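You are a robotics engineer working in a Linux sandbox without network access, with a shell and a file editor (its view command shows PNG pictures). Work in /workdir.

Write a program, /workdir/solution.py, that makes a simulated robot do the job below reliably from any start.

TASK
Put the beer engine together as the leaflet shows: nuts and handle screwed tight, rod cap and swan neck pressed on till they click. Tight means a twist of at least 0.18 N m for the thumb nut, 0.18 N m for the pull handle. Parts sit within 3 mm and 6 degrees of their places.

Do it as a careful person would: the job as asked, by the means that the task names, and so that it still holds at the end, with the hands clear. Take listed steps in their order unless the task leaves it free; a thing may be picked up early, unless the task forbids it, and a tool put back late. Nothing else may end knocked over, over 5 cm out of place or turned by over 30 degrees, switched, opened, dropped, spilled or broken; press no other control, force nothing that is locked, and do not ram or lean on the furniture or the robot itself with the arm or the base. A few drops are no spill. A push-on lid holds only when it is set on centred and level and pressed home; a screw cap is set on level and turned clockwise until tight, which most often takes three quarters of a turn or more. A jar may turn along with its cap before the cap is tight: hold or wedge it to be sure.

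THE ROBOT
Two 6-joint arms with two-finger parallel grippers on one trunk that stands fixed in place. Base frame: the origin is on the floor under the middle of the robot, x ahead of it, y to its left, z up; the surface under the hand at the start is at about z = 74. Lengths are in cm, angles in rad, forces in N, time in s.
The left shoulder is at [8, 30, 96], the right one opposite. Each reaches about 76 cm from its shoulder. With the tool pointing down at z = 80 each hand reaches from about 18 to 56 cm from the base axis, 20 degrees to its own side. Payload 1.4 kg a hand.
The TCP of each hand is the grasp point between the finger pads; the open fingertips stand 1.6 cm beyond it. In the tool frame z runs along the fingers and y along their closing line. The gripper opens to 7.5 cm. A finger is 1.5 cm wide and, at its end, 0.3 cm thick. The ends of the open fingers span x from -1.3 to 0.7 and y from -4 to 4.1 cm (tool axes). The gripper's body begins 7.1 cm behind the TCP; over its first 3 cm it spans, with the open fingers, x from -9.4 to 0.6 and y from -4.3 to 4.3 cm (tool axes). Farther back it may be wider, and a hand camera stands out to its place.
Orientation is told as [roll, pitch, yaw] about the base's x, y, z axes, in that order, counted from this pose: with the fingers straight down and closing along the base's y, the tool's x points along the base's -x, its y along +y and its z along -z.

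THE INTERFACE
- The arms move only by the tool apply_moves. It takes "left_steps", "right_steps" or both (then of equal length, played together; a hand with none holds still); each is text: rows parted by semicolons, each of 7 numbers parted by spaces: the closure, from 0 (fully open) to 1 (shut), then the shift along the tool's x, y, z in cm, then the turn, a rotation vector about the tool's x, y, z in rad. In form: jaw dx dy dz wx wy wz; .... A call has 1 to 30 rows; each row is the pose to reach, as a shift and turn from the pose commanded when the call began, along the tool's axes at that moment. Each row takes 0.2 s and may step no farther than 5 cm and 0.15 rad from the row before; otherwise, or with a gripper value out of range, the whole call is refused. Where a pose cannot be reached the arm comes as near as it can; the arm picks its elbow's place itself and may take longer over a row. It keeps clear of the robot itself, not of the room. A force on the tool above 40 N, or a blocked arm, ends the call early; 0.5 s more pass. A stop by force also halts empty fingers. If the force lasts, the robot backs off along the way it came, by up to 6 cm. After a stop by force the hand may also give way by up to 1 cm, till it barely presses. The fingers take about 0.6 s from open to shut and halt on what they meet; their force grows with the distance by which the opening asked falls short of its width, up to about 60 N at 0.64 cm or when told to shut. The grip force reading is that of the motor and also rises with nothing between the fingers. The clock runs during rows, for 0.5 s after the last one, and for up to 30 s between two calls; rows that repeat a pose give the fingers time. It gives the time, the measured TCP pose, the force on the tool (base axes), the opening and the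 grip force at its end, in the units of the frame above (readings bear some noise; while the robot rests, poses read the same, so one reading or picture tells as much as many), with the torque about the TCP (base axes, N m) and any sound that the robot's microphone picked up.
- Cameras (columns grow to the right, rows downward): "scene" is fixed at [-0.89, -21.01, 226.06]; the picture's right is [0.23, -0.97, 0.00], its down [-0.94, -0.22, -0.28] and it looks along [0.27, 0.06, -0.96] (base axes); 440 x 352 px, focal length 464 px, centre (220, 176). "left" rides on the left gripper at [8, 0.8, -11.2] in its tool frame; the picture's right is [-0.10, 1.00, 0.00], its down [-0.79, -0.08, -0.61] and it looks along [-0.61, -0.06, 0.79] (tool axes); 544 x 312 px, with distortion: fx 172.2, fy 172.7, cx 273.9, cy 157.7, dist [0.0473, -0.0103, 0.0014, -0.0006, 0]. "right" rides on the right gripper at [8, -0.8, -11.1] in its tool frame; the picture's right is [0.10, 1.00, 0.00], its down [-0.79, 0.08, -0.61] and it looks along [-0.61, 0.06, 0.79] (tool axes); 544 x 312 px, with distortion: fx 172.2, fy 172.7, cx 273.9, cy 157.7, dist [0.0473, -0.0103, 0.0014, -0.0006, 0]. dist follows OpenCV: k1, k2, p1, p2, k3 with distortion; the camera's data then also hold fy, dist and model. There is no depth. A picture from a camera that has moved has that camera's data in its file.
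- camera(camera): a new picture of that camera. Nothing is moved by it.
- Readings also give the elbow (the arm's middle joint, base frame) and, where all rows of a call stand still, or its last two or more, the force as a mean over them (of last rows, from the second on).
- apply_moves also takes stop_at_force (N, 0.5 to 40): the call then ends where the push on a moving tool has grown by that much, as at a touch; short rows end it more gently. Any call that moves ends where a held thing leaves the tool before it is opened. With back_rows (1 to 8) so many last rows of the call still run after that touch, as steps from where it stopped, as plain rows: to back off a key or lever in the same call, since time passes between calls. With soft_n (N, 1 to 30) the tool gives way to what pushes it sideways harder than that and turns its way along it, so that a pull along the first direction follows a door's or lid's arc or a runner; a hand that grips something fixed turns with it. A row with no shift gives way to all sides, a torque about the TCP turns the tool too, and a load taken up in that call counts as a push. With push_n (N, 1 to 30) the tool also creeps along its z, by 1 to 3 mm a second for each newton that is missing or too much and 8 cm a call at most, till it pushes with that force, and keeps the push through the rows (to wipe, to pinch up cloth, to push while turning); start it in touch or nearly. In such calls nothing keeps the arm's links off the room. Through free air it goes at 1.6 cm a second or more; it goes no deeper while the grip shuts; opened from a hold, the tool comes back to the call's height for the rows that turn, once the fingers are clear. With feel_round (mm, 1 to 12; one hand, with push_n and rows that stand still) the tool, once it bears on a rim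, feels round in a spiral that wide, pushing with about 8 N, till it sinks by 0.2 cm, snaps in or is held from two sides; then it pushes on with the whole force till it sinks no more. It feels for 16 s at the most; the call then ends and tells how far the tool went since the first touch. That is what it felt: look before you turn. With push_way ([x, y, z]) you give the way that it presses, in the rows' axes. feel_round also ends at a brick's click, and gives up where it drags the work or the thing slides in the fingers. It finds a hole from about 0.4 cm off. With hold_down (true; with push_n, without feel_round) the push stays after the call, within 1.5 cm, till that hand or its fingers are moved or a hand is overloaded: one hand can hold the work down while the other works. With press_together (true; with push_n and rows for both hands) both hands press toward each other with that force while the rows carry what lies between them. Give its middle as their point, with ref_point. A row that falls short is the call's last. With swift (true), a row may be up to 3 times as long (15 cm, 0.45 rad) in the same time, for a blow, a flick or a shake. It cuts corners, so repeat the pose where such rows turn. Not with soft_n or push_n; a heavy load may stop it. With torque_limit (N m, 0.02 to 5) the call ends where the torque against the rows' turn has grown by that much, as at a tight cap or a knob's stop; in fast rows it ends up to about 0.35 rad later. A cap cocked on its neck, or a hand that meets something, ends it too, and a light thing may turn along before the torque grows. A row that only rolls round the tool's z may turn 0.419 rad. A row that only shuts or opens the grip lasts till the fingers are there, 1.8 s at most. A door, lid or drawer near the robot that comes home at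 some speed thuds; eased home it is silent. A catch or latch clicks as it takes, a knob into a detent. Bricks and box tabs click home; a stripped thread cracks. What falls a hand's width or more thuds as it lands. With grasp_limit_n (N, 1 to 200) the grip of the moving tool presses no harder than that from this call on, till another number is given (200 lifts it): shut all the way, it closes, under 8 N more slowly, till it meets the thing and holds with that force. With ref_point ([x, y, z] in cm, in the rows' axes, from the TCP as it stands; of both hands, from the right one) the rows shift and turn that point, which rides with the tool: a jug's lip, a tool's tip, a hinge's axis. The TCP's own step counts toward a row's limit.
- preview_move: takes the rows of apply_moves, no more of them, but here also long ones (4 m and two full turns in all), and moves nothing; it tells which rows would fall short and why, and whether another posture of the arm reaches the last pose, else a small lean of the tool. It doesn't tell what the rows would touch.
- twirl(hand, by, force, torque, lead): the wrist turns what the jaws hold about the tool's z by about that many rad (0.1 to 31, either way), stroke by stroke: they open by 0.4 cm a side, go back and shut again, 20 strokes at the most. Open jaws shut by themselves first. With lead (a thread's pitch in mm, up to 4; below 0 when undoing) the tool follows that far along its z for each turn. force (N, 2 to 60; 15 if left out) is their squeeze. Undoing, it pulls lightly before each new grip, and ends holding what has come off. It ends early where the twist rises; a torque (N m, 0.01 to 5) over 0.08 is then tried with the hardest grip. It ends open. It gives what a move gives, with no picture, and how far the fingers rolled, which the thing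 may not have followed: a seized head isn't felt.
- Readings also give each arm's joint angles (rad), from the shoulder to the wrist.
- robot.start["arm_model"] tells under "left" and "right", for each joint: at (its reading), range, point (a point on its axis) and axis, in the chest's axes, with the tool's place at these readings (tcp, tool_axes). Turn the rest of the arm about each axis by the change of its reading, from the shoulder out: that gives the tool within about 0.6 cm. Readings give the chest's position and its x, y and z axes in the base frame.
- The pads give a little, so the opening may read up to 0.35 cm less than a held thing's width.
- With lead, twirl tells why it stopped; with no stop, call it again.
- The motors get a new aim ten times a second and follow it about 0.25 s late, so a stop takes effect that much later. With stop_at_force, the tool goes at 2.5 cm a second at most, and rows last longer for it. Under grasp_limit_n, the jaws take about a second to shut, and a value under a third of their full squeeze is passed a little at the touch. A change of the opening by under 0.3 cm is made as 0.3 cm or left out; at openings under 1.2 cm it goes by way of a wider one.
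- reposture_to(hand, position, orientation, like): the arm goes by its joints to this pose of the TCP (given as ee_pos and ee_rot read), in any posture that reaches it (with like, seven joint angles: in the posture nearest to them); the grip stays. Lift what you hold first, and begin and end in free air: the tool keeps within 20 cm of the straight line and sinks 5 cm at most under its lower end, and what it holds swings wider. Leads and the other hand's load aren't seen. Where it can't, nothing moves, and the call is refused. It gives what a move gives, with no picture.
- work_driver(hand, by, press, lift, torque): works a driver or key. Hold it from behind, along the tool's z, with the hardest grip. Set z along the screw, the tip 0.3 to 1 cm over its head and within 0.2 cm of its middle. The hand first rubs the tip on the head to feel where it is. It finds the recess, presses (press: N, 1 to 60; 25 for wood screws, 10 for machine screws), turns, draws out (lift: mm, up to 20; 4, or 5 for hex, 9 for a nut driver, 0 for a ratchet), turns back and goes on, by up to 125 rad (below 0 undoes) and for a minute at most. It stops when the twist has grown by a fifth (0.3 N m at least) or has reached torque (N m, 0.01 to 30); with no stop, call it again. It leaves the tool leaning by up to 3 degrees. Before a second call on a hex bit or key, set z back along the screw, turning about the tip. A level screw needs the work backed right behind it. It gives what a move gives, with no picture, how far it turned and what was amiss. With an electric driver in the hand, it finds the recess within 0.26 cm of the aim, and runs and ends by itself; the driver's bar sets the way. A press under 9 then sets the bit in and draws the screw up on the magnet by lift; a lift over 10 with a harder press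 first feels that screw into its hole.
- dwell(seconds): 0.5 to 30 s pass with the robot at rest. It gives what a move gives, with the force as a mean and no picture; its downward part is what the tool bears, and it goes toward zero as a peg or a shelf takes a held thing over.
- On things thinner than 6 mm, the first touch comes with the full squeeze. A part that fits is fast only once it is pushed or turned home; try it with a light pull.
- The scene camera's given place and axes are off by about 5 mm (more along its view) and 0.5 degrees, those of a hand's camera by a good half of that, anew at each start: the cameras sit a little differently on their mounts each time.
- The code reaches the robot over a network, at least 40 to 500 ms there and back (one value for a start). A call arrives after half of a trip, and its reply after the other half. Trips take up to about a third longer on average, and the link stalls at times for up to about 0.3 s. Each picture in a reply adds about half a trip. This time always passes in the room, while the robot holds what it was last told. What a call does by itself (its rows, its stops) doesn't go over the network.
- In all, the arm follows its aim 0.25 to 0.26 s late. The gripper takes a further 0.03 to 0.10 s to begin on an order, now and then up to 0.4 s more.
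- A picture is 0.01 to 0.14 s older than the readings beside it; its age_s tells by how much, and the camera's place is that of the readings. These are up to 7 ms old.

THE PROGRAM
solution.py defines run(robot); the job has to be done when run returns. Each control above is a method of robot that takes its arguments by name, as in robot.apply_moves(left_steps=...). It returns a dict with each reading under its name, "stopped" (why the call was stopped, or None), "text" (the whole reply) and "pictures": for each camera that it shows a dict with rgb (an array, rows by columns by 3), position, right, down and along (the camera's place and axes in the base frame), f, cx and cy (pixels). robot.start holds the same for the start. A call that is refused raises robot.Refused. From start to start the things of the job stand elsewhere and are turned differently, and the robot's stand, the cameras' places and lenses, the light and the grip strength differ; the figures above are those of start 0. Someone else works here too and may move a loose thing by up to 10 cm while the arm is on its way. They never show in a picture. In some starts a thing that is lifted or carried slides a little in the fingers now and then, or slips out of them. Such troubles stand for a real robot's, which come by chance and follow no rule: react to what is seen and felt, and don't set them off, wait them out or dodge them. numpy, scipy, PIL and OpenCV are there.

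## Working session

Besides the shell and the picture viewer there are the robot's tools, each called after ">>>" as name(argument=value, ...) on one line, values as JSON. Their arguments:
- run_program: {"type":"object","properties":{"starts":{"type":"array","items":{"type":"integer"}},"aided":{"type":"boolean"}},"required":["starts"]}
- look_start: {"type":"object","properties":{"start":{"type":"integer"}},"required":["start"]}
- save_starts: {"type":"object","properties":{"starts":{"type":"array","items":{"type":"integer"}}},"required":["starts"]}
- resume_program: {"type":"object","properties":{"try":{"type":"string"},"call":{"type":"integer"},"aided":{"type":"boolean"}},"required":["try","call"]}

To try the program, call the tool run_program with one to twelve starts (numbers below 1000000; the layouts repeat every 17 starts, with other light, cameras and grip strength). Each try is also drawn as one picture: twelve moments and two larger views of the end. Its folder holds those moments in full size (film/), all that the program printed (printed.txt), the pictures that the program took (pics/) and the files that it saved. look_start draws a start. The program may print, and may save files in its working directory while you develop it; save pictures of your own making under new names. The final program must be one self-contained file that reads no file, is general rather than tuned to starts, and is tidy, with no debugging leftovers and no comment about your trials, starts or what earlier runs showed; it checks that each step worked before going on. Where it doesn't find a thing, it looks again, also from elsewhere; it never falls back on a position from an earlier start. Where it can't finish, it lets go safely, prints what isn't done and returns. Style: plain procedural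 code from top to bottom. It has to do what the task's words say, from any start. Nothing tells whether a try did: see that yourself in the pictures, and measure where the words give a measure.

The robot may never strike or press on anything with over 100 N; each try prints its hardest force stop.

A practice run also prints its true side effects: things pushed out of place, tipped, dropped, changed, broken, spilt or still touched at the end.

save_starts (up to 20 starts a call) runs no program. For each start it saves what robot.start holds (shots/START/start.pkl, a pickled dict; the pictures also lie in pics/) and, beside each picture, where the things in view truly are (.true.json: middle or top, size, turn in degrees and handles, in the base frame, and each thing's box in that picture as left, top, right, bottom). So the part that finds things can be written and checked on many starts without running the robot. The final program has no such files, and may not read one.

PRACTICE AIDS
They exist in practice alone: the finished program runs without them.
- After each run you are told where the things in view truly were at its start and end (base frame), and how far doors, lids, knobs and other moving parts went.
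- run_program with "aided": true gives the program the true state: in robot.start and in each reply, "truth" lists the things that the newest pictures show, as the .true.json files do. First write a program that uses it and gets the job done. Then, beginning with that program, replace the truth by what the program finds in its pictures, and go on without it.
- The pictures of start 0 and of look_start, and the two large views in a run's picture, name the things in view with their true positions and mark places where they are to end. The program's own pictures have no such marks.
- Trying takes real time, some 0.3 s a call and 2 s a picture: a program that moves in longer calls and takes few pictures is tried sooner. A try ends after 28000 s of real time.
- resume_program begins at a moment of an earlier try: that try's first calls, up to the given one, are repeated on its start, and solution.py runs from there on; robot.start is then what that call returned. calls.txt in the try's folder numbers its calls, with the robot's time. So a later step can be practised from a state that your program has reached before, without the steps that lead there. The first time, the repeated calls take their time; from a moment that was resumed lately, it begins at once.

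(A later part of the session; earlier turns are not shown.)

```bash
cd /workdir && cat src/86_finish.py src/88_steps.py src/90_main.py src/60_robot.py
```

```text
# ---------------------------------------------------------------- making parts fast

PITCH, STROKE_LOSS, LOOSE, TIGHT = 0.1, 6 * DEG, 0.12, 0.3


def release(part, step, move):
    """Eases the push on a seated part and lets go of it."""
    glide(move.arm, hold_at(move.arm, target(step, move, gap_of(step, move, part.T))))
    let_go(move.arm, move, step.wider)


def hook(part, step, move):
    """Draws the ring's low side against the boss, lowers its high side past the boss's rim and lets it fall."""
    arm, drawn = move.arm, pose(-0.28 * unit(move.place[:3, 2] * (1, 1, 0))) @ move.place
    level = pose(drawn[:3, 3] - 0.3 * EZ, upright_to(drawn[:3, 2]).T @ drawn[:3, :3])
    tools = hold_at(arm, between(drawn, level, np.linspace(0, 0.85, 6)))
    free = np.cumprod(ease(arm, shift(z=0.6) @ tools, move.width + step.wider, obstacles()) > 0)
    send(arm, np.concatenate([straight(now(arm), tools[0], 0.1), tools[:free.sum()]]))
    let_go(arm, move, step.wider)


def tamp(part):
    """Taps the ring's high side down with the shut fingertips for as long as it sits askew on the boss."""
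    arm, seat = part.move.arm, world.engine @ part.seat
    aside, swing, tilt = (a.ravel() * DEG for a in np.meshgrid(range(-40, 41, 10), range(0, 360, 15), range(10, 70, 5)))
    for attempt in range(5):
        part.T = seat
        off = inverse(seat) @ check_seat(part).T
        if off[2, 3] < 0.3 and off[2, 2] > np.cos(6 * DEG) or length(off[:2, 3]) > 0.8:
            return
        tools = (seat @ spin(EZ, np.arctan2(off[0, 2], -off[1, 2]) + aside)
                 @ pose(np.outer(2.68 + 0.2 * np.abs(np.cos(swing)), EY) + (1.1 - 0.1 * attempt) * EZ)
                 @ spin(EZ, swing) @ spin(EY, -tilt) @ pose(axes=DOWN) @ shift(-0.47, 0, -1.55))
        score = np.min([ease(arm, shift(z=up) @ tools, 0.4 * up, obstacles(part), 0.35) for up in (0.1, 1, 2)], 0)
        tool = tools[np.argmax(score * np.cos(aside) ** 2 * (1.5 + np.abs(np.cos(swing))))]
        if score.max() <= 0:
            raise Trouble("the ring's high side is out of reach")
        travel(arm, shift(z=2) @ tool, 0)
        arm.way_back = 2 * EZ
        glide(arm, shift(z=1.4) @ tool, 0.3)
        settle(arm, shift(z=1.4) @ tool)
        glide(arm, tool, 0.2)
        back_off(arm)
    part.doubts += 1


def press(part, step, move):
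    """Presses the held part on, straight and ever harder, until it clicks. The wrist may give out at the hardest pushes."""
    arm, way, across = move.arm, -way_out(step), np.zeros(3)
    goal = hold_at(arm, target(step, move, gap_of(step, move, part.T) - 0.2))
    for force in range(11, 39, 3):
        if not world.clicked:
            with suppress(Trouble):
                send(arm, [goal] * 2, force * way + across)
                across += 0.5 * (arm.force - (arm.force @ way) * way)
    if not world.clicked:
        raise Trouble(f"the {part.name} does not click")
    seen_gap(part, step, move)
    release(part, step, move)


def turned(T, axis, angle):
    """A pose after one or many clockwise turns about the z of the axis's frame."""
    return axis @ spin(EZ, -angle) @ inverse(axis) @ T


def hand_at(move, angle):
    """The tool round a threaded part, after one or many clockwise turns."""
    return turned(move.place @ shift(z=0.15) @ move.G, move.place, angle)


def turning_arc(part, move):
    """The turns between which the open hand keeps clear."""
    turns = np.arange(-10, 76, 2.5) * DEG
    free = ease(move.arm, hand_at(move, turns), move.width + 0.7, obstacles(part))
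    blocked = free < min(0.45, 0.8 * free[4])
    turns = turns[~blocked & (np.cumsum(blocked) == np.cumsum(blocked)[4])]
    return turns[0], max(turns[-1], turns[0] + 12 * DEG)


def start_thread(part, step, move):
    """Sets the held part on its thread, gives it a first turn and opens the hand round it."""
    arm = move.arm
    advance(step, move, gap_of(step, move) - 0.5, 8)
    tool = hold_at(arm, target(step, move, seen_gap(part, step, move)))
    move.place, move.held, arm.load, arm.way_back = target(step, move, 0), arm.width, None, move.back
    send(arm, turned(tool, move.place, np.arange(0, turning_arc(part, move)[1], 4 * DEG)))
    set_jaws(arm, move.width + 0.6)


def wind(part, move, way):
    """Turns a part by about this way down its thread, in light strokes; ends open."""
    sense, angle = np.sign(way), abs(way) / PITCH * 2 * np.pi
    start, end = turning_arc(part, move)[::int(sense)]
    count = int(angle / (abs(end - start) - STROKE_LOSS)) + 1
    forth = np.linspace(start, start + sense * (angle / count + STROKE_LOSS), int(abs(end - start) / 0.14) + 2)
    stroke = np.r_[forth[-2::-1], start - 0.01 * sense, forth[1:], forth[-1] + 0.01 * sense]
    wide, shut = 1 - (move.width + 0.6) / OPEN, 1 - (move.held - 0.17) / OPEN
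    jaws, each = np.r_[[wide] * (len(forth) - 1), [shut] * len(forth), wide], max(30 // len(stroke), 1)
    glide(move.arm, hand_at(move, forth[-1]))
    for done in range(0, count, each):
        repeats = min(each, count - done)
        send(move.arm, hand_at(move, np.tile(stroke, repeats)), jaws=np.tile(jaws, repeats), grasp_limit_n=200)
        learn_lag(move.arm, hand_at(move, stroke[-1]), 0.3)
    part.T = shift(z=-way) @ part.T


def thread_gap(part, move):
    """How far a part on its thread still is from its seat."""
    found = check_seat(part)
    off = inverse(move.place) @ found.T
    if found.score < 0.08 or length(off[:2, 3]) > 0.6 or off[2, 2] < np.cos(9 * DEG):
        raise Trouble(f"the {part.name} is not on its thread")
    part.T = move.place @ shift(z=off[2, 3])
    return off[2, 3]


def run_down(part, move):
    """Turns a part down its thread until it is nearly seated."""
    gap = thread_gap(part, move)
    for _ in range(int(gap / 0.15) + 3):
        way = min(gap - LOOSE, 0.2)
        if way > 0.025:
            wind(part, move, way)
            gap = (gap - way + thread_gap(part, move)) / 2
    if gap > LOOSE + 0.2:
        part.doubts += 1
        raise Trouble(f"the {part.name} does not run down its thread")


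def tighten(part, move, torque):
    """Turns a part with the hardest grip until it stands up to the torque right at the start of a stroke."""
    arm, (start, end) = move.arm, turning_arc(part, move)
    for _ in range(int(25 / (end - start)) + 3):
        glide(arm, hand_at(move, start))
        settle(arm, hand_at(move, start), 0.1, 1)
        set_jaws(arm, 0, grasp_limit_n=200)
        if arm.width < move.held - 0.5:
            raise Trouble(f"the hand missed the {part.name}")
        tight = send(arm, hand_at(move, start + np.arange(1, 6) * 1.2 * DEG), torque_limit=torque)["stopped"]
        if not tight:
            send(arm, hand_at(move, np.arange(start + 7 * DEG, end, 2 * DEG)[:30]), torque_limit=0.8 * torque)
        set_jaws(arm, move.width + 0.6)
        if tight:
            return
    raise Trouble(f"the {part.name} does not get tight")


def leave(move):
    """Takes the open hand off a threaded part."""
    glide(move.arm, hand_at(move, 0))
    back_off(move.arm)
    resync(move.arm)


def reach_for(part, move):
    """Brings the open hand back round a threaded part, and the other hand to where it sees it."""
    arm, tool = move.arm, hand_at(move, 0)
    arm.stand = arm.base
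    travel(arm, pose(move.back) @ tool, min(move.width + 0.8, OPEN))
    post_watcher(other(arm), part, part.T[None], [*hand_at(move, np.linspace(*turning_arc(part, move), 4)), now(arm)])
    arm.way_back = move.back
    for share, play in ((0.4, None), (0, CAMERA_PLAY)):
        view = look(arm)
        locate(view, play, part)
        arm.stand = view.tool @ inverse(now(arm)) @ arm.stand
        glide(arm, pose(share * move.back) @ tool, 0.7)
        learn_lag(arm, pose(share * move.back) @ tool, 0.7)


def screw(part, torque=0):
    """Runs a part down its thread, and tightens it if a torque is given; ends with the hand round it."""
    if part.move.arm.way_back is None:
        reach_for(part, part.move)
    run_down(part, part.move)
    if torque:
        tighten(part, part.move, torque)


def screw_loosely(part):
    """Runs the first nut down to just above the head, which it would lever up if it bore on it alone."""
    screw(part)
    head = named("cylinder head")
    dip, head.T = -(inverse(world.engine) @ check_seat(head).T)[2, 1], world.engine @ head.seat
    if dip > 1.5 * DEG:
        wind(part, part.move, -0.8 * dip - 0.05)
    leave(part.move)


def screw_pair(part):
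    """Makes the second nut snug, then tightens the first and the second in turn."""
    first = next(thing for thing in world.things if thing.name == part.name and thing is not part)
    for nut, torque in ((part, 0.4 * TIGHT), (first, TIGHT), (part, TIGHT)):
        screw(nut, torque)
        leave(nut.move)


def screw_tight(part):
    screw(part, TIGHT)
    leave(part.move)


# ---------------------------------------------------------------- the leaflet's steps

def new_step(name, seat, entries, home=0.25, finish=release, fasten=None, wider=0.7, on=None, mate=None, guided=-9,
             leans=np.eye(4)[None]):
    """A step puts a part on its seat, a pose in the engine frame, coming in along the seat's z.

    Entries are the distances from the seat at which it has to find a hole or a peg, and it is home when
    it is that near. Where it goes onto another part, the mate is the point of that part which it meets,
    and which guides it down to the given distance.
    """
    return SimpleNamespace(name=name, seat=seat, entries=entries, home=home, finish=finish, fasten=fasten, wider=wider,
                           on=on, mate=mate, guided=guided, leans=leans, pressed=finish is press,
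                           sweep=16 if finish is start_thread else 1)


def hinged(*degrees):
    """Leans about a part's near edge."""
    return shift(y=-2.8) @ spin(EX, np.array(degrees) * DEG) @ shift(y=2.8)


STEPS = [
    new_step("sealing ring", shift(z=2.07), [0.45], 0.3, hook, tamp, wider=0.9,
             leans=ROUND[::4] @ shift(0, -0.2, 1.45) @ spin(EX, 7 * DEG)),
    new_step("inlet poppet", shift(z=2.5), [1.02], wider=0.6),
    new_step("pump cylinder", shift(z=2.57), [0.95], wider=0.8),
    new_step("piston", shift(z=3.78), [6.3], 0.35, wider=0.8, on="pump cylinder", mate=(0, 0, 7.5)),
    new_step("cylinder head", shift(z=9.76), [6.0, 2.49], wider=0.8),
    new_step("thumb nut", shift(0, STUD, 11.31), [1.3], 0.95, start_thread, screw_loosely),
    new_step("thumb nut", shift(0, -STUD, 11.31), [1.3], 0.95, start_thread, screw_pair),
    new_step("gland bush", shift(z=10.32), [5.48, 3.18, 0.98], on="piston", mate=(0, 0, 11), guided=1.8),
    new_step("rocker arm", shift(POST, 0, 13.56), [2.35], 0.3),
    new_step("rod cap", shift(z=14.62), [1.2], 0.8, press, on="piston", mate=(0, 0, 11.9)),
    new_step("pivot pin", shift(POST, 2.39, 14.74) @ SIDEWAYS, [4.35]),
    new_step("drip catcher", shift(TRAY, 0, 2.07), [0.62], leans=hinged(0, 5, 10, 15, 20)),
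    new_step("swan neck", shift(OUTLET, 0, 10.76), [1.57], 0.3, press, wider=0.8, on="cylinder head", mate=(OUTLET, 0, 2.5)),
    new_step("pump clip", shift(POST, 0, 15.91), [2.78, 1.14], 0.35, on="rocker arm", mate=(0, 0, 3.5),
             leans=np.concatenate([hinged(0, 3) @ spin(EZ, yaw * DEG) for yaw in (-3, 0, 3)])),
    new_step("pull handle", shift(POST, 0, 17.12), [1.57], 1.0, start_thread, screw_tight, on="rocker arm", mate=(0, 0, 5)),
]


# ---------------------------------------------------------------- the job

def fetch(part, step):
    """Takes a part in a grip that can bring it to its seat, putting it down and gripping it anew where needed."""
    for _ in range(4):
        calibrate()
        move = plan_move(part, step)
        part.failures.append(move)
        take(part, move)
        part.failures.pop()
        if move.final:
            return
        put_down(part, move)
    raise Trouble(f"no grip brings the {part.name} to its place")


def is_home(part, step, found):
    """Whether a fit shows a part on its seat."""
    off = inverse(world.engine @ step.seat) @ found.T
    return found.score > 0.1 and length(off[:3, 3]) < 0.5 and off[2, 2] > np.cos(9 * DEG)


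def find_at_seat(part, step):
    """The best fit, in pictures from near by, of a part that is on its seat or stuck on its way there."""
    part.T = world.engine @ step.seat
    views = close_views(part)
    for view in views:
        locate(view, CAMERA_PLAY, part)
    read_colours(views, part)
    places = pose(np.outer(np.arange(0, step.entries[0] + 0.8, 0.6), way_out(step))) @ part.T
    straight_on, askew = (examine(views, part, places, (0.12, 0.12, 0.2, lean, lean, 0.04))[0] for lean in (0.02, 0.12))
    return askew if askew.score > straight_on.score + 0.06 else straight_on


def find_again(part, step):
    """Looks for a part that no hand holds: at its seat if it was last near there, and then all over the table."""
    calibrate()
    last, seat, part.placed = part.T, world.engine @ step.seat, False
    found = find_at_seat(part, step) if length((last - seat)[:3, 3]) < step.entries[0] + 3 else SimpleNamespace(merit=0)
    if found.merit < 0.25:
        views = survey(table_views)
        learn_from(views)
        read_colours(views, part)
        look_closer(part, rank(views, part, [*guesses(views, part)] + [last] * (not found.merit)))
        if part.sure and part.merit > 1.3 * found.merit:
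            if length((part.T - last)[:3, 3]) > 1.5:
                part.failures, part.lift, part.doubts = [], 2.5 * EZ, 0
            return
    if found.merit < 0.1:
        part.T = last
        raise Trouble(f"the {part.name} is not in sight")
    off = inverse(seat) @ found.T
    caught = length(off[:2, 3]) < 0.6 and off[2, 3] < 1.2 and (off[2, 2] > np.cos(9 * DEG) or step.fasten is tamp)
    part.placed = caught and part.doubts < 2 if step.fasten else is_home(part, step, found) and world.clicked >= step.pressed
    part.T, part.sure, part.lift, part.lean = found.T, True, (step.entries[0] + 1.5 - off[2, 3]) * way_out(step), 0.04


def recover(part, step):
    """After a mishap, draws the hands back. A part in the hand gets a second try; any other is looked for."""
    for arm in world.arms:
        if arm.load and world.clicked:
            let_go(arm, part.move, step.wider)
        free_hand(arm)
    if any(arm.load for arm in world.arms):
        part.failures.append(part.move)
        if sum(move is part.move for move in part.failures) > 1:
            lay_aside(part, part.move)
    else:
        for arm in world.arms:
            park(arm)
        find_again(part, step)


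def carry_out(step, part):
    """Does one step of the leaflet and checks it, with several attempts."""
    part.seat, step.support, world.clicked = step.seat, named(step.on), False
    for attempt in range(9):
        try:
            if attempt or not part.sure:
                recover(part, step)
            if not part.placed:
                if not any(arm.load for arm in world.arms):
                    fetch(part, step)
                bring(part, step, part.move)
                insert(part, step, part.move)
                step.finish(part, step, part.move)
                part.placed, part.T = True, part.T if step.fasten else world.engine @ step.seat
            if step.fasten:
                step.fasten(part)
            if not is_home(part, step, check_seat(part)):
                raise Trouble(f"the {part.name} is not on its seat")
            part.T = world.engine @ step.seat
            return
        except Trouble as trouble:
            print(f"{step.name}: {trouble}")
    raise Trouble(f"the {step.name} could not be fitted")


def clear_hands():
    """Puts down whatever is still held and takes both arms away."""
    for action in (free_hand, lambda arm: arm.load and lay_aside(arm.load, arm.load.move), park):
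        for arm in world.arms:
            try:
                action(arm)
            except Trouble as trouble:
                print(f"clearing the hands: {trouble}")


def begin(robot):
    """Sets up the arms' records and surveys the table, again from elsewhere if something is not found."""
    world.robot, world.chance = robot, np.random.default_rng(0)
    world.arms = [new_arm(side, robot.start) for side in ("left", "right")]
    for _ in range(3):
        try:
            return get_bearings()
        except Trouble as trouble:
            print(f"survey: {trouble}")
    raise Trouble("the things were not found")


def run(robot):
    steps = list(STEPS)
    try:
        begin(robot)
        while steps:
            carry_out(steps[0], next(thing for thing in world.things if thing.name == steps[0].name and not thing.placed))
            steps.pop(0)
        print("The beer engine is put together.")
    except Trouble as trouble:
        print(f"Stopped, as {trouble}. Not fitted: {', '.join(step.name for step in steps)}.")
    clear_hands()


# ---------------------------------------------------------------- the robot

STIFFNESS = np.array([350, 330, 300, 12, 12, 12])
world = SimpleNamespace()


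class Trouble(Exception):
    """A step did not go as planned."""


def new_arm(side, start):
    """An arm's record. Its true joints are the read ones plus offsets, and its true base is the stand."""
    read = read_pose(start, side)
    told = inverse(read) @ prepare(start["pictures"][side]).T
    return SimpleNamespace(side=side, read=read, home=read, aim=read, lag=np.zeros(6), jaw=0.0, width=OPEN, load=None,
                           synced=9, bearing=0, way_back=None, told=told, mount=told, offsets=np.zeros(6),
                           base=np.eye(4), stand=np.eye(4), balls=hand_balls(told))


def read_pose(reply, side):
    return pose(reply[side + "_ee_pos"], Rotation.from_euler("xyz", reply[side + "_ee_rot"]).as_matrix() @ DOWN)


def other(arm):
    return world.arms[arm.side == "left"]


def angles(arm, T):
    """The true joint angles that put the tool at true poses."""
    return joints(arm.side, inverse(arm.stand) @ T)


def tool_at(arm, q):
    return arm.stand @ links(arm.side, q)[-1]


def now(arm):
    """The true pose of the tool."""
    return tool_at(arm, joints(arm.side, arm.read) + arm.offsets)


def slack(arm, q):
    """How far true joint angles are from the ends of their ranges; negative out of reach."""
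    q = q - arm.offsets
    return np.nan_to_num(np.minimum(q - LOWEST, HIGHEST - q).min(-1), nan=-1)


def miss(A, B):
    """The shift and turn, in base axes, that take the pose A to B."""
    return np.r_[B[:3, 3] - A[:3, 3], Rotation.from_matrix(B[:3, :3] @ A[:3, :3].T).as_rotvec()]


def call(name, **arguments):
    try:
        reply = getattr(world.robot, name)(**arguments)
    except world.robot.Refused as refusal:
        raise Trouble(f"the robot refused: {refusal}")
    for sound in re.findall("snap|click|pop", reply.get("text", "").partition("heard:")[2]):
        world.clicked = sound != "pop"
    for arm in world.arms:
        if arm.side + "_ee_pos" in reply:
            arm.read, arm.width = read_pose(reply, arm.side), reply[arm.side + "_width"]
            arm.force, arm.torque = np.array(reply[arm.side + "_force"]), np.array(reply[arm.side + "_torque"])
    return reply


def play_rows(arm, aims, jaws=None, **options):
    """Runs the commanded pose through the aims, and the jaws through their closures if given; gives the last reply."""
    chain = np.concatenate([arm.aim[None], aims])
    steps = untwist(inverse(chain[:-1]) @ chain[1:])
    counts = np.maximum(length(steps[:, :3]) / 4.9, length(steps[:, 3:]) / 0.147).astype(int) + 1
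    aims = np.concatenate([between(A, B, np.arange(1, n + 1) / n) for A, B, n in zip(chain, chain[1:], counts)])
    jaws = np.repeat(np.broadcast_to(arm.jaw if jaws is None else jaws, len(counts)), counts)
    for batch in np.array_split(np.arange(len(aims)), (len(aims) + 29) // 30):
        rows = np.column_stack([jaws[batch], untwist(inverse(arm.aim) @ aims[batch])])
        text = "; ".join(" ".join(f"{v:.5f}" for v in row) for row in rows)
        reply = call("apply_moves", **{arm.side + "_steps": text}, **options)
        arm.aim, arm.jaw = aims[batch[-1]], jaws[batch[-1]]
        if reply["stopped"] or "out of reach" in reply["text"]:
            arm.aim, arm.lag, arm.synced = arm.read, np.zeros(6), 0
            if reply["stopped"] and not ("torque_limit" in options and "torque" in reply["stopped"]):
                raise Trouble(f"the {arm.side} arm {reply['stopped']}")
            break
    return reply


def wind_up(arm, q, force):
    """How far the soft joints must be told beyond their angles to give a force at the tool."""
    frames = links(arm.side, q)
    axes = np.stack([frame[:, :3, :3] @ axis for frame, axis in zip(frames, JOINT_AXES)], 1)
    levers = (frames[-1][:, None, :3, 3] - np.stack([frame[:, :3, 3] for frame in frames[:-1]], 1)) / 100
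    return np.sum(axes * np.cross(levers, np.reshape(force, (-1, 1, 3))), -1) / STIFFNESS


def softness(arm, way):
    """How far the joints let the tool fall short for each newton that it pushes along the way."""
    q = angles(arm, now(arm))[None]
    return (tool_at(arm, q + wind_up(arm, q, way)) - tool_at(arm, q))[0, :3, 3] @ way


def send(arm, poses, force=(0, 0, 0), **options):
    """Runs the tool through true poses, a row for each, bearing on what it touches with the force."""
    q = angles(arm, np.reshape(poses, (-1, 4, 4))) - arm.offsets
    if np.isnan(q).any():
        raise Trouble(f"the {arm.side} arm cannot reach")
    q += wind_up(arm, q, force + (arm.load.kind.weight if arm.load else 0) * EZ)
    arm.bearing = length(np.reshape(force, (-1, 3))[-1])
    aims = links(arm.side, q)[-1]
    return play_rows(arm, pose(aims[:, :3, 3] + arm.lag[:3], turn(arm.lag[3:]) @ aims[:, :3, :3]), **options)


def resync(arm):
    """With the tool at rest in free air, learns anew where the robot was told to go after a stop."""
    if arm.synced < 4:
        arm.synced += 1
        arm.aim = between(arm.aim, arm.read, 1 / arm.synced)


def straight(A, B, step):
    """Poses on the straight way from A to B, at most the step apart."""
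    way = miss(A, B)
    n = int(max(length(way[:3]), 15 * length(way[3:])) / step) + 1
    return between(A, B, np.arange(1, n + 1) / n)


def glide(arm, T, step=1.5, **options):
    return send(arm, straight(now(arm), T, step), **options)


def learn_lag(arm, T, gain):
    """Notes by how much the tool came to rest off the pose, to make up for it in the moves that follow."""
    most = np.repeat([1.2, 0.04], 3)
    arm.lag = np.clip(arm.lag + gain * miss(now(arm), T), -most, most)


def settle(arm, T, within=0.06, rounds=2):
    """Takes up the joints' friction and sag until the readings put the tool at the pose."""
    for _ in range(rounds):
        error = miss(now(arm), T)
        if length(error[:3]) < within and length(error[3:]) < within / 8:
            break
        learn_lag(arm, T, 0.7)
        send(arm, T)


def set_jaws(arm, width, **options):
    arm.jaw = float(np.clip(1 - width / OPEN, 0, 1))
    return play_rows(arm, arm.aim[None], **options)


def arm_body(arm, T=None):
    """The solids of a hand and of its arm, with the tool at T or where it stands."""
    T = now(arm) if T is None else T
    limbs = [s for c, r in zip(*limb_balls(arm, angles(arm, T))) for s in disc(r, -0.8 * r, 0.8 * r, BLACK, pose(c))]
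    return [(shape([], unseen=hand_solids(arm.width, arm.mount)), T), (shape([], unseen=limbs), np.eye(4))]


def look(arm, picture=None):
    """A new picture of the hand's camera, at its calibrated place."""
    view = prepare(picture or call("camera", camera=arm.side)["pictures"][arm.side])
    arm.read = view.read = view.T @ inverse(arm.told)
    view.arm, view.tool = arm, now(arm)
    view.T = view.tool @ arm.mount
    view.hands = arm_body(arm)[:1] + arm_body(other(arm))
    return view
```

```bash
cd /workdir && cat src/40_models.py src/72_find.py; sed -n 75,174p src/30_vision.py
```

```text
# ---------------------------------------------------------------- the things of the job

WHITE, RED, BLUE, GREEN, BRASS, BLACK, STEEL, GLASS, WOOD, MAROON, GREY, MOTLEY = range(12)
SIDEWAYS = spin(EX, 90 * DEG)
ROUND = spin(EZ, np.arange(72) * 5 * DEG)
POST, STUD, OUTLET, TRAY = 8.55, 4.33, -4.57, -11.35


def loop(corners):
    return [line(a, b) for a, b in zip(corners, corners[1:] + corners[:1])]


def base_shape():
    post = shift(POST)
    solids = (box(-17.45, 12.48, -5.91, 5.91, 0, 2.07, MAROON) + disc(2.25, 2.07, 3.52, STEEL, bore=0.6)
              + box(-2.51, 2.51, -2.27, 2.27, 2.07, 2.93, BRASS, post)
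              + box(-2.15, 2.15, -1.87, 1.87, 2.93, 13.4, BLACK, post)
              + box(-19.77, -17.45, -1.09, 1.09, 0, 0.2, BRASS) + box(12.48, 14.8, -1.09, 1.09, 0, 0.2, BRASS))
    marks = loop([(0, -5.96, 0.29), (6.5, -5.96, 0.29), (6.5, -5.96, 1.57), (0, -5.96, 1.57)])
    for side in (-1, 1):
        solids += disc(0.3, 2.07, 12.65, STEEL, shift(y=side * STUD))
        solids += box(-1.98, 1.98, side * 1.29, side * 1.98, 13.4, 15.91, BRASS, post)
        marks += [circle(0.49, shift(POST, side * y, 14.74) @ SIDEWAYS) for y in (1.29, 1.98)]
        for end in (-1, 1):
            corner = shift(TRAY + end * 5.15, side * 2.91)
            solids += box(0, end * 0.3, side * 0.3, -side * 1.37, 2.07, 2.69, BRASS, corner)
            solids += box(0, -end * 1.37, 0, side * 0.3, 2.07, 2.69, BRASS, corner)
    return shape(solids, marks)


def head_shape():
    solids = (box(-2.79, 2.79, -5.5, 5.5, 0.4, 1.5, BLACK) + box(-3.7, -2.79, -1.08, 1.08, 0.4, 1.5, BLACK)
              + disc(2.25, 0, 0.4, BLACK, rims=(1, 0)) + disc(1.19, 0.42, 2.58, BRASS, shift(OUTLET), bore=0.6))
    holes = [circle(0.76, shift(z=1.5))] + [circle(0.36, shift(0, side * STUD, 1.5)) for side in (-1, 1)]
    return shape(solids, holes)


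def rocker_shape():
    solids = (box(-2.15, 2.15, -1.2, 1.2, 0, 2.35, STEEL) + box(-9.75, -2.15, -0.98, 0.98, 0, 0.88, STEEL)
              + box(-0.73, 0.73, -0.73, 0.73, 2.35, 3.49, STEEL) + disc(0.27, 3.49, 5.13, STEEL))
    holes = [circle(0.46, shift(0, side * 1.2, 1.33) @ SIDEWAYS) for side in (-1, 1)]
    return shape(solids, holes + [circle(0.39, shift(-POST, 0, 0.88))])


def neck_shape():
    bow = [(3.26 * np.cos(a) - 3.26, 0, 12.82 + 3.26 * np.sin(a)) for a in np.linspace(0, np.pi, 11)]
    return shape(disc(0.87, 1.57, 3.42, STEEL) + pipe([(0, 0, 3.42)] + bow + [(-6.52, 0, 9.5)], 0.44, STEEL)
                 + disc(0.76, 8.12, 9.5, WHITE, shift(-6.52)) + disc(0.51, 0, 1.57, STEEL))


def clip_shape():
    rims = [circle(r, shift(0, y, 4.45) @ SIDEWAYS, 1.14) for r, y in ((3.46, -2.85), (3.46, -3.19), (3.2, -3.22))]
    square = loop([(-0.81, -0.81, 1.13), (0.81, -0.81, 1.13), (0.81, 0.81, 1.13), (-0.81, 0.81, 1.13)])
    oval = [s for z, r in ((3.75, 3.2), (4.45, 3.43), (5.15, 3.2))
            for y0, y1, colour in ((2.85, 3.1, BRASS), (3.1, 3.19, GREEN))
            for s in disc(r, y0, y1, colour, shift(z=z) @ SIDEWAYS)]
    return shape(disc(1.5, 0, 1.13, BRASS) + box(-1, 1, -3.19, -1.1, 0, 1.13, BRASS), rims + square, oval)


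def handle_shape():
    grip = [(1.13, 4.0), (1.09, 6.2), (1.46, 9.8), (1.82, 13.5), (1.41, 16.5)]
    knob = [(0.6, 17.45), (0.88, 18.15), (0.7, 18.7), (0.3, 19.0)]
    return shape(disc(1.48, 0, 2.05, BRASS, top=1.65) + disc(1.65, 2.05, 2.68, BRASS, top=1.18, rims=(0, 1))
                 + disc(1.18, 2.68, 4.0, BRASS, top=1.34, rims=(0, 1)) + lathe(grip, BLACK)
                 + disc(1.43, 16.5, 16.9, BRASS) + lathe(knob, BRASS))


def board_shape():
    rails = [s for x in (-8.2, -5) for s in box(x - 0.3, x + 0.3, -3.4, 3.4, 2, 2.78, WOOD)]
    return shape(box(-11, 11, -6, 6, 0, 2, WOOD) + rails + box(0, 3, 0.7, 1.5, 2, 2.37, WOOD))


def tipped(*angles):
    """The directions that point up in a round part that is tipped by these degrees."""
    return [np.array([np.sin(a * DEG), 0, np.cos(a * DEG)]) for a in angles]


def on_axis(*heights):
    return [(0, 0, z) for z in heights]


def model(body, sites, ups, spins=ROUND, squeeze=40, weight=0, rolls=()):
    """A kind of part.

    Sites are the places to grip it: closing line, width, worth and points. Ups are the directions
    that may point up when it lies on the table. Spins are the turns that leave it looking the same.
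    Rolls are the widths of the grips in which it may turn about its own z.
    """
    rests = pose(axes=[upright_to(up).T for up in ups])
    sides = outline(body, np.array([0, 1e3, 0]))[0]
    rests[:, 2, 3] = -carry(rests, sides)[..., 2].min(1)
    return SimpleNamespace(shape=body, sites=sites, rests=rests, spins=spins, squeeze=squeeze, weight=weight, rolls=rolls,
                           grips={}, middle=(sides.min(0) + sides.max(0)) / 2, span=np.ptp(sides, axis=0))


KINDS = {
    "sealing ring": model(
        shape(disc(2.9, 0, 0.5, RED, bore=2.37)),
        [(EY, 0.53, 1, [(0, y, z) for y in (-2.635, 2.635) for z in (0.55, 0.7, 0.85)])], tipped(0), squeeze=15),
    "inlet poppet": model(
        shape(disc(0.57, 0, 1.17, WHITE) + disc(1.4, 1.17, 1.52, WHITE) + disc(0.64, 1.52, 2.65, WHITE)),
        [(EY, 1.28, 1, on_axis(2.3, 2.55, 2.8)), (EY, 2.8, 0.4, on_axis(1.3, 1.6, 2)), (EY, 1.12, 0.8, on_axis(0, 0.4))],
        tipped(0, 54, 124, 180), squeeze=25),
    "pump cylinder": model(
        shape(disc(2.72, 0, 7.5, GLASS, bore=2.33)),
        [(EY, 5.44, 1, on_axis(1, 2.5, 4, 5, 6, 6.8))], tipped(0, 90), squeeze=25),
    "piston": model(
        shape(disc(2.25, 0, 1.77, WHITE) + disc(2.25, 1.77, 2.15, BLACK) + disc(2.25, 2.15, 2.5, WHITE)
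              + disc(0.48, 2.5, 9.69, STEEL) + disc(0.33, 9.69, 12, STEEL)),
        [(EY, 0.96, 1, on_axis(4.5, 6, 7.5, 8.5)), (EY, 0.66, 0.7, on_axis(11.2))], tipped(0, 101)),
    "cylinder head": model(
        head_shape(),
        [(EX, 5.58, 1, [(0, y, z) for y in (-4.2, -3.2, -2.4, 2.4, 3.2, 4.2) for z in (0.5, 0.9, 1.3)]),
         (EZ, 1.1, 0.6, [(x, y, 0.95) for x in (-2, 0, 2) for y in (-4.5, -3.3, 3.3, 4.5)])],
        [EZ, unit(np.array([-0.15, 0, -1])), -EX, EY, -EY], ROUND[:1], 55),
    "thumb nut": model(
        shape(disc(0.78, 0, 0.47, BRASS) + disc(1.3, 0.47, 1.58, BRASS, bore=0.28)),
        [(EY, 2.6, 1, on_axis(0.3, 0.7, 1.0, 1.3, 1.6))], tipped(0, 90, 180)),
    "gland bush": model(
        shape(disc(0.7, 0, 0.98, BLUE, bore=0.52) + disc(1.2, 0.98, 2.19, BLUE, bore=0.52)),
        [(EY, 2.4, 1, on_axis(0.8, 1.2, 1.6, 2.0))], tipped(0, 90, 180)),
    "rocker arm": model(
        rocker_shape(),
        [(EX, 1.46, 0.8, on_axis(3.0, 3.5, 3.8)), (EX, 4.3, 1, on_axis(1.6, 2.0, 2.4)),
         (EY, 2.4, 1, on_axis(1.2, 1.8)), (EY, 1.96, 0.7, [(-3.8, 0, z) for z in (0.4, 1.0)]),
         (EZ, 0.88, 0.6, [(-3.8, y, 0.44) for y in (-0.3, 0.3)])],
        [EZ, EY, -EY], ROUND[:1], 55),
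    "rod cap": model(
        shape(disc(0.92, 0, 1.45, RED) + disc(0.92, 1.45, 1.8, RED, top=0.36, rims=(0, 0))),
        [(EY, 1.84, 1, on_axis(0.4, 0.8, 1.1, 1.4))], tipped(0, 90, 160), squeeze=55),
    "pivot pin": model(
        shape(disc(0.39, 0, 4.35, STEEL) + disc(0.83, 4.35, 6.16, BRASS)),
        [(EY, 1.64, 1, on_axis(5.0, 5.4, 5.8)), (EY, 0.78, 0.4, on_axis(2.6))], tipped(90, 84, 180)),
    "drip catcher": model(
        shape(box(-5, 5, -2.8, 2.8, 0, 1.95, STEEL)),
        [(EY, 5.6, 1, [(x, 0, z) for x in (-3.5, -2, 0, 2, 3.5) for z in (1.3, 1.9)]),
         (EZ, 1.95, 0.6, [(x, y, 0.97) for x in (-3, 0, 3) for y in (-2, 2)])],
        [EZ, EY, -EY], ROUND[::36], 30),
    "swan neck": model(
        neck_shape(),
        [(axis, 0.88, worth, on_axis(z)) for axis in ROUND[:36:3, :3, 0] for z, worth in ((6, 1), (8.5, 0.9), (11, 0.5))],
        [EY, -EY], ROUND[:1], 55, rolls=(0.88,)),
    "pump clip": model(
        clip_shape(),
        [(EY, 0.34, 1, [(x, -3.02, z) for x, z in ((0, 6.9), (-1.6, 6.3), (1.6, 6.3), (-2.2, 4.7), (2.2, 4.7))]),
         (EX, 6.86, 0.25, [(0, -1.7, z) for z in (2.9, 3.4, 3.9, 4.4)]), (EX, 3.0, 0.5, on_axis(0.6, 1.2))],
        [EZ, EY, unit(np.array([0, -0.85, -0.5]))], ROUND[:1], rolls=(3.0, 6.86)),
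    "pull handle": model(
        handle_shape(), [(EY, 3.64, 1, on_axis(13.4)), (EY, 2.88, 0.6, on_axis(16.7)), (EY, 3.3, 0.6, on_axis(1.4))],
        tipped(0, 89), squeeze=55, weight=3.8),
}
FIRM = ("cylinder head", "thumb nut", "gland bush", "rocker arm", "rod cap", "pivot pin", "pump clip")
BASE = base_shape()
PEG_BOARD = board_shape()
PARTS_BLOCK = shape(box(-10, 10, -7.5, 7.5, 0, 2, WOOD))
SHEET = spin(EX, -27 * DEG)
# Other things: what shows of each, and the room that it takes. The leaflet is told by its foot against the table.
BYSTANDERS = [("leaflet", shape([], loop(list(carry(SHEET, [(-21, 0, 0), (21, 0, 0), (21, 0, 29.7), (-21, 0, 29.7)]))),
                                box(-21, 21, 0.1, 0.6, 0.8, 6, WHITE, SHEET) + box(-21, 21, -3, -0.8, 0.1, 0.3, GREY)),
               shape([], unseen=box(-21.5, 21.5, -0.4, 1, -1, 30, MOTLEY, SHEET) + box(-18, 18, 4, 19, 0, 7, MOTLEY))),
              ("tin", shape(disc(3.6, 0, 10.2, RED)), shape(disc(3.9, 0, 10.5, MOTLEY)))]
# What each holder holds: the part, its pose on the holder, and how deep it is sunk in it.
HOLDERS = [("parts block", PARTS_BLOCK, [("swan neck", shift(6.15, 4, 0.25), 1.8)]),
           ("peg board", PEG_BOARD, [("sealing ring", shift(-6.5, 0, 2.78), 0), ("pull handle", shift(7.5, 2, 2.15), 1.4),
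                                     ("pivot pin", shift(1.55, 1.85, 2.85) @ SIDEWAYS, 0)])]
LOOSE_PARTS = ("cylinder head", "drip catcher", "pump clip", "piston", "thumb nut", "thumb nut", "gland bush", "rod cap",
               "inlet poppet", "rocker arm", "pump cylinder")


# ---------------------------------------------------------------- finding things

# How each colour looks against the table, as means and spreads of: log red over green, log blue over
# green, log brightness, and how busy the picture is. Grey is the table itself.
TINTS = np.array([
    [0.03, -0.01, 0.36, 0.6, 0.02, 0.02, 0.24, 0.3],
    [0.90, -0.22, -0.45, 0.8, 0.18, 0.12, 0.35, 0.25],
    [-0.40, 0.50, -0.38, 0.8, 0.15, 0.15, 0.35, 0.25],
    [-0.02, -0.23, -0.40, 0.8, 0.13, 0.1, 0.42, 0.2],
    [0.28, -0.65, -0.60, 0.7, 0.08, 0.2, 0.35, 0.3],
    [0.06, -0.01, -1.10, 0.4, 0.06, 0.06, 0.3, 0.35],
    [0.05, -0.02, -0.28, 0.75, 0.05, 0.04, 0.3, 0.18],
    [-0.04, 0.0, -0.08, 0.25, 0.018, 0.015, 0.2, 0.25],
    [0.21, -0.31, 0.08, 0.4, 0.03, 0.04, 0.25, 0.35],
    [0.51, -0.13, -0.68, 0.4, 0.1, 0.05, 0.2, 0.35],
    [0.0, 0.0, 0.0, 0.1, 0.013, 0.015, 0.15, 0.2],
    [0.1, -0.1, 0.0, 0.4, 0.2, 0.2, 0.6, 0.4]], "f4")
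TABLE_GRID = np.array([(x, y, TABLE) for x in np.arange(19, 98, 1.0) for y in np.arange(-74, 74, 1.0)])
DIRECTIONS = unit(np.array([p for p in np.ndindex(6, 6, 6) if {0, 5} & set(p)]) - 2.5)


def read_colours(views, *without):
    """Notes in each view how far it sees, and for each pixel the chance that something unknown of each colour is there."""
    middle = TABLE_GRID[np.all(np.abs(TABLE_GRID[:, :2] - (52, 0)) < (26, 54), 1)]
    for view in views:
        pixels = np.stack(np.meshgrid(*(np.arange(1.5, n + 2, 4) for n in view.size)), -1)
        rays = cv2.undistortPoints(((pixels - view.centre) / view.focal).reshape(-1, 1, 2), np.eye(3), view.dist)[:, 0]
        known = gather([(cover(view, *without), np.eye(4)), world.table])
        rays = carry(view.T, unit(np.column_stack([rays, np.ones(len(rays))])))
        hits = np.hstack([first_hits(known, view.T[:3, 3], some, 0.2) for some in np.array_split(rays, 20)])
        view.depth = hits.min(0).reshape(pixels.shape[:2]) + 0.4
        behind = np.where(np.isinf(view.depth), MOTLEY, known.colour[hits.argmin(0)].reshape(view.depth.shape))
        behind = behind.repeat(4, 0).repeat(4, 1)[:view.size[1], :view.size[0], None]
        u, v, weight = pixels_of(view, middle + 0.3 * EZ)
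        tone = np.log(smoothed(view.rgb))
        tone -= np.median(tone[v, u][weight > 0] if weight.any() else tone[0], 0)
        looks = np.dstack([tone[..., ::2] - tone[..., 1:2], tone.mean(2), cv2.GaussianBlur(length(view.slant), (0, 0), 1.5)])
        odds = np.dstack([(1 + np.sum(((looks - row[:4]) / row[4:]) ** 2, 2) / 8) ** -6 / row[4:].prod() for row in TINTS])
        explained = (behind == np.arange(len(TINTS))) | (behind == MOTLEY) | (behind != GREY) & (np.arange(len(TINTS)) == STEEL)
        view.odds = (odds / odds.sum(2, keepdims=True) * (255 - 191 * explained.astype("f4")) + 0.5).astype("u1")


def table_top(low, high):
    return shape([], unseen=box(low[0], high[0], low[1], high[1], -2, 0, GREY)), shift(z=TABLE)


def find_table(views):
    """The table's top, as a shape and its pose."""
    grey = sum(likeness(views, TABLE_GRID[:, None] + 0.3 * EZ, [colour]) for colour in (GREY, GLASS))
    grey = cv2.morphologyEx((grey > 0.25).reshape(-1, 148).astype("u1"), cv2.MORPH_OPEN, np.ones((5, 5)))
    low, high = np.percentile(TABLE_GRID[grey.ravel() > 0], [0.5, 99.5], 0)
    return table_top(low - 4, high + 4)


def pixels_of(view, points):
    """The columns and rows of points in a view, and how well it shows them."""
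    pixels, far = project(view, points), length(points - view.T[:3, 3])
    u, v = np.moveaxis(np.clip(pixels + 0.5, 0, view.size - 1).astype(int), -1, 0)
    return u, v, inside(view, pixels) * (view.depth[v // 4, u // 4] > far) * view.focal[0] / far


def likeness(views, points, colours):
    """For each set of points, from 0 to 1, how well the views show the given colours there."""
    votes, seen = 0, 3.0 * len(colours)
    for view in views:
        u, v, weight = pixels_of(view, points)
        votes, seen = votes + np.sum(weight * view.odds[v, u, colours], -1), seen + weight.sum(-1)
    return votes / seen / 255


def sketch(body):
    """Points that fill a shape, their colours, and for each direction some of the edges that show from there."""
    chance, bulk = np.random.default_rng(0), body.size.prod(1) ** 0.7
    solids = chance.choice(len(bulk), 400, p=bulk / bulk.sum())
    points = carry(body.T[solids], chance.uniform(-1, 1, (400, 1, 3)) * body.size[solids, None])[:, 0]
    apart, aspects = distances(body, points), []
    within = np.flatnonzero(apart.min(0) < 0)[:32]
    for eye in 80 * DIRECTIONS:
        places, tangents, real = outline(body, eye)
        shown = np.flatnonzero(real & (first_hits(body, eye, places, -0.02).min(0) > 0.9996))
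        aspects.append(np.vstack([(places + along * tangents)[shown[np.arange(48) * len(shown) // 48]] for along in (0, 0.1)]))
    return SimpleNamespace(points=points[within], colours=body.colour[apart.argmin(0)[within]], aspects=np.float32(aspects))


def appeal(views, drawn, poses, blur):
    """For each pose of a sketch, how its colours stand out from the ground round it, and how well its edges fit."""
    poses = poses.astype("f4")
    spots = carry(poses, drawn.points.astype("f4"))
    outward = (spots - spots.mean(1, keepdims=True))[:, :16] * np.float32([1, 1, 0])
    ground = spots[:, :16] + 0.3 * outward + unit(outward) * (1.2 + 0.6 * length(outward).mean(1))[:, None, None]
    ground[..., 2] = spots[..., 2].min(1, keepdims=True) + 0.2
    shown = np.array([pixels_of(view, spots[:, :4])[2].mean(1) for view in views])
    shown *= shown >= np.sort(shown, 0)[-7:][0]
    sums = np.zeros((2, len(poses)))
    for view, weights in zip(views, shown):
        i = np.flatnonzero(weights)
        sums[0, i] += weights[i] * (likeness([view], spots[i], drawn.colours) - 0.7 * likeness([view], ground[i], drawn.colours[:16]))
        if blur and len(i):
            facing = np.argmax(carry(inverse(poses[i]), [view.T[:3, 3]])[:, 0] @ DIRECTIONS.T, 1)
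            points = carry(poses[i], drawn.aspects[facing])
            pixels, further = np.split(project(view, points), 2, 1)
            fitting = agreement(view, pixels, unit(further - pixels)[..., ::-1] * np.float32([1, -1]), blur)
            sums[1, i] += weights[i] * np.mean(fitting * (pixels_of(view, points[:, :48])[2] > 0), 1)
    return np.maximum(sums / (shown.sum(0) + 3), 0)


def peaks(scores, marks, apart, count):
    """The indices of the best scores, of which each has its marks apart from those of all better ones."""
    chosen, left = [], np.argsort(-scores)[:3000]
    while len(chosen) < count and len(left):
        chosen.append(left[0])
        left = left[length(marks[left] - marks[left[0]]).max(1) > apart]
    return chosen


def guesses(views, thing, grid=TABLE_GRID):
    """The poses of a thing, at rest on the table or on a slab, that suit the views best."""
    drawn, around, chance = sketch(thing.shape), gather(scenery(thing)), np.random.default_rng(0)
    slabs = subset(around, around.size[:, :2].min(1) > 5)
    rests = thing.kind.rests if thing.kind else np.eye(4)[None]
    rests = pose(-carry(rests, drawn.points).mean(1) * (1, 1, 0)) @ rests
    size = drawn.points.std(0).max()
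    probes = [(0, 0, 0), (0, 0, 3), (0 if thing.kind and len(thing.kind.spins) > 2 else 3, 0, 0)]
    places, yaws, resting = grid, chance.uniform(0, 7, len(grid)), np.maximum(chance.integers(-2, len(rests), len(grid)), 0)
    for blur, count, reach, swing in ((0, 150, 0.5, 9), (2.5, 150, 0.4, 0.9), (2, 100, 0.4, 0.5), (1.5, 50, 0.25, 0.25),
                                      (1, 20, 0.12, 0.1), (0.7, 6, 0, 0)):
        poses = pose(places + np.outer(gaps(slabs, places[:, None] + EZ, 0) < 0, 2.03 * EZ)) @ spin(EZ, yaws) @ rests[resting]
        colour, edges = appeal(views, drawn, poses, blur)
        buried = gaps(around, carry(poses, drawn.points[:10]).reshape(-1, 1, 3), 0, 0.1).reshape(-1, 10) < 0.05
        merit = (colour + 0.02) ** 0.6 * (edges + 0.03) * np.where(resting, 0.8, 1) * (0.5 - buried.mean(1))
        best = peaks(merit, carry(poses, probes) if blur else places[:, None], 0.9 + 0.15 * size, count)
        parents = np.resize(best, 1500 + 20 * count)
        new = np.arange(len(parents)) >= len(best)
        places = places[parents] + chance.normal(0, reach * (0.7 + 0.2 * size), (len(new), 3)) * np.outer(new, (1, 1, 0))
        yaws = yaws[parents] + new * chance.normal(0, swing / max(size, 1), len(new))
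        resting = np.where(new & (chance.random(len(new)) < (0.1 if blur else 0.6)), chance.integers(len(rests), size=len(new)),
                           resting[parents])
    return poses[best]


def examine(views, thing, poses, play=(0.3, 0.3, 0.1, 0, 0, 0.08)):
    """Fits a thing near each of the poses, best first. The merit tells how well edges and colours bear a fit out."""
    drawn, fits = sketch(thing.shape), []
    for T in poses:
        points = carry(T, drawn.points)
        near = sorted(views, key=lambda view: -pixels_of(view, points)[2].mean())[:6]
        found = fit([(view, cover(view, thing)) for view in near], thing.shape, T, pose(points.mean(0)), play, 3)
        found.colour = appeal(near, drawn, found.T[None], 0)[0, 0]
        found.merit = found.score * min(4 * found.colour + 0.1, 1.3) ** 0.3
        fits.append(found)
    return sorted(fits, key=lambda found: -found.merit)
    along = np.sum((gx * tangents[:, :1, None] + gy * tangents[:, 1:, None]) ** 2, 2)
    power = np.sqrt(across)
    left, middle, right = power[:, :-2], power[:, 1:-1], power[:, 2:]
    clear = (np.maximum(across - 3 * along, 0) / (across + 5 * view.grain + 3))[:, 1:-1]
    merit = clear * ((middle >= left) & (middle > right)) * middle ** 0.3 * np.exp(-(offsets[1:-1] / reach) ** 2)
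    pick = np.arange(len(pixels)), merit.argmax(1)
    curve = np.minimum(left - 2 * middle + right, -1e-6)[pick]
    found = offsets[1:-1][pick[1]] + np.clip(0.25 * (left - right)[pick] / curve, -0.25, 0.25)
    return found, clear[pick] * (merit[pick] > 0)


def pixel_slopes(view, points, pixels, frame):
    """How the pixels move with a shift and turn of the points in the frame's axes (n x 2 x 6)."""
    axes = frame[:3, :3].T
    moves = np.concatenate([np.broadcast_to(axes[:, None], (3,) + points.shape),
                            np.cross(axes[:, None], points - frame[:3, 3])])
    return np.moveaxis(project(view, points + 1e-4 * moves) - pixels, 0, -1) / 1e-4


def agreement(view, pixels, normals, blur=0.0):
    """How well the picture's edges run across the normals at these pixels, from -1 to 1 each."""
    field = cv2.GaussianBlur(view.slant, (0, 0), blur) if blur else view.slant
    doubled = np.stack([normals[..., 0] ** 2 - normals[..., 1] ** 2, 2 * normals[..., 0] * normals[..., 1]], -1)
    return np.sum(sample(field, pixels) * doubled, -1)


def moved(T, frame, step):
    """A pose after a shift and turn that are given in the frame."""
    return frame @ twist(step) @ inverse(frame) @ T


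def refine(pairs, frame, start, reaches):
    """Moves shapes onto the edges of pictures by robust least squares.

    Each pair is a view, the solids that may hide things in it, a shape, its pose and its play. The
    unknowns x have a standard normal prior, and move the shape against that view by play @ x in the frame.
    """
    x = np.array(start, float)
    for reach in reaches:
        rows = [np.zeros((0, len(x) + 3))]
        for number, (view, cover, body, T, play) in enumerate(pairs):
            _, points, pixels, normals = seen_edges(view, body, moved(T, frame, play @ x), cover)
            if len(points):
                slope = pixel_slopes(view, points, pixels, frame @ pose((play @ x)[:3]))
                rows.append(np.column_stack([np.einsum("ni,nij->nj", normals, slope) @ play,
                                             *find_edges(view, pixels, normals, reach), [number] * len(points)]))
        rows = np.vstack(rows)
        A, (offsets, clear, owner), step = rows[:, :-3], rows[:, -3:].T, 0 * x
        for scale in (0.7 * reach, 0.45 * reach, 0.3 * reach):
            weights = 0.6 * clear / (1 + ((offsets - A @ step) / scale) ** 2) ** 2 / max(1, reach / 2) ** 2
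            known = A.T @ (A * weights[:, None]) + np.eye(len(x))
            step = np.linalg.solve(known, A.T @ (weights * offsets) - x)
        x += step
    support = np.bincount(owner.astype(int), clear * np.exp(-((offsets - A @ step) / 0.9) ** 2), len(pairs))
    counts = np.bincount(owner.astype(int), minlength=len(pairs))
    return SimpleNamespace(x=x, doubt=np.linalg.inv(known), counts=counts, scores=support / (counts + 8),
                           count=counts.sum(), score=support.sum() / (counts.sum() + 8))


def ray_play(view, body, T, frame):
    """A shift along the sight line that stands for the doubt about how large a shape looks."""
    way = carry(T, [body.edges[:, :3].mean(0)])[0] - view.T[:3, 3]
    return np.r_[0.07 * way @ frame[:3, :3] / np.ptp(body.edges[:, :3], axis=0).max(), 0, 0, 0]


def fit(sights, body, T, frame, play, tries=3, loose=False):
    """Searches the prior's range for the pose that suits the (view, cover) pairs best and refines it.

    A loose fit does not trust the shape's apparent size. The result holds the play that is left.
    """
    play = np.diag(play)[:, np.array(play) > 0] if np.ndim(play) == 1 else play
    n, seen = play.shape[1], []
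    for view, cover in sights:
        _, points, pixels, normals = seen_edges(view, body, T, cover)
        thin = slice(None, None, len(points) // 250 + 1)
        if len(points):
            seen.append((view, points[thin], normals[thin],
                         pixel_slopes(view, points[thin], pixels[thin], frame) @ play))
    starts = [np.zeros(n)]
    sway = max([np.median(length(np.einsum("ni,nij->nj", normals, slope))) for _, _, normals, slope in seen] + [0])
    if sway > 0.8 and tries > 1:
        chance = np.random.default_rng(0)
        crowd = chance.normal(0, 1.2, (900, n))
        for blur, scatter in ((min(sway / 4, 3), 0.4), (min(sway / 8, 2), 0.2), (0.7, 0)):
            moves = moved(np.eye(4), frame, crowd @ play.T)
            merit = np.hstack([agreement(view, project(view, carry(moves, points)), normals, blur)
                               for view, points, normals, _ in seen]).mean(1)
            best = crowd[np.argsort(-merit * np.exp(-0.01 * np.sum(crowd ** 2, 1)))[:60]]
            crowd = np.vstack([best, np.repeat(best, 12, 0) + chance.normal(0, scatter, (720, n))])
        for x in best:
            apart = [np.sqrt(np.mean((seen[0][3] @ (x - other)) ** 2)) for other in starts[1:]]
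            if len(starts) < tries and min(apart + [9]) > 1.5:
                starts.append(x)
    pairs = [(view, cover, body, T, np.hstack([play, np.outer(ray_play(view, body, T, frame), loose * own)]))
             for (view, cover), own in zip(sights, np.eye(len(sights)))]
    found = max((refine(pairs, frame, np.r_[x, np.zeros(len(sights))], (4, 2.5, 1.6)) for x in starts),
                key=lambda f: f.score * np.exp(-0.01 * f.x @ f.x))
    found = refine(pairs, frame, found.x, (1.6, 1.4))
    found.T, found.play = moved(T, frame, play @ found.x[:n]), play @ np.linalg.cholesky(found.doubt[:n, :n])
    return found
```

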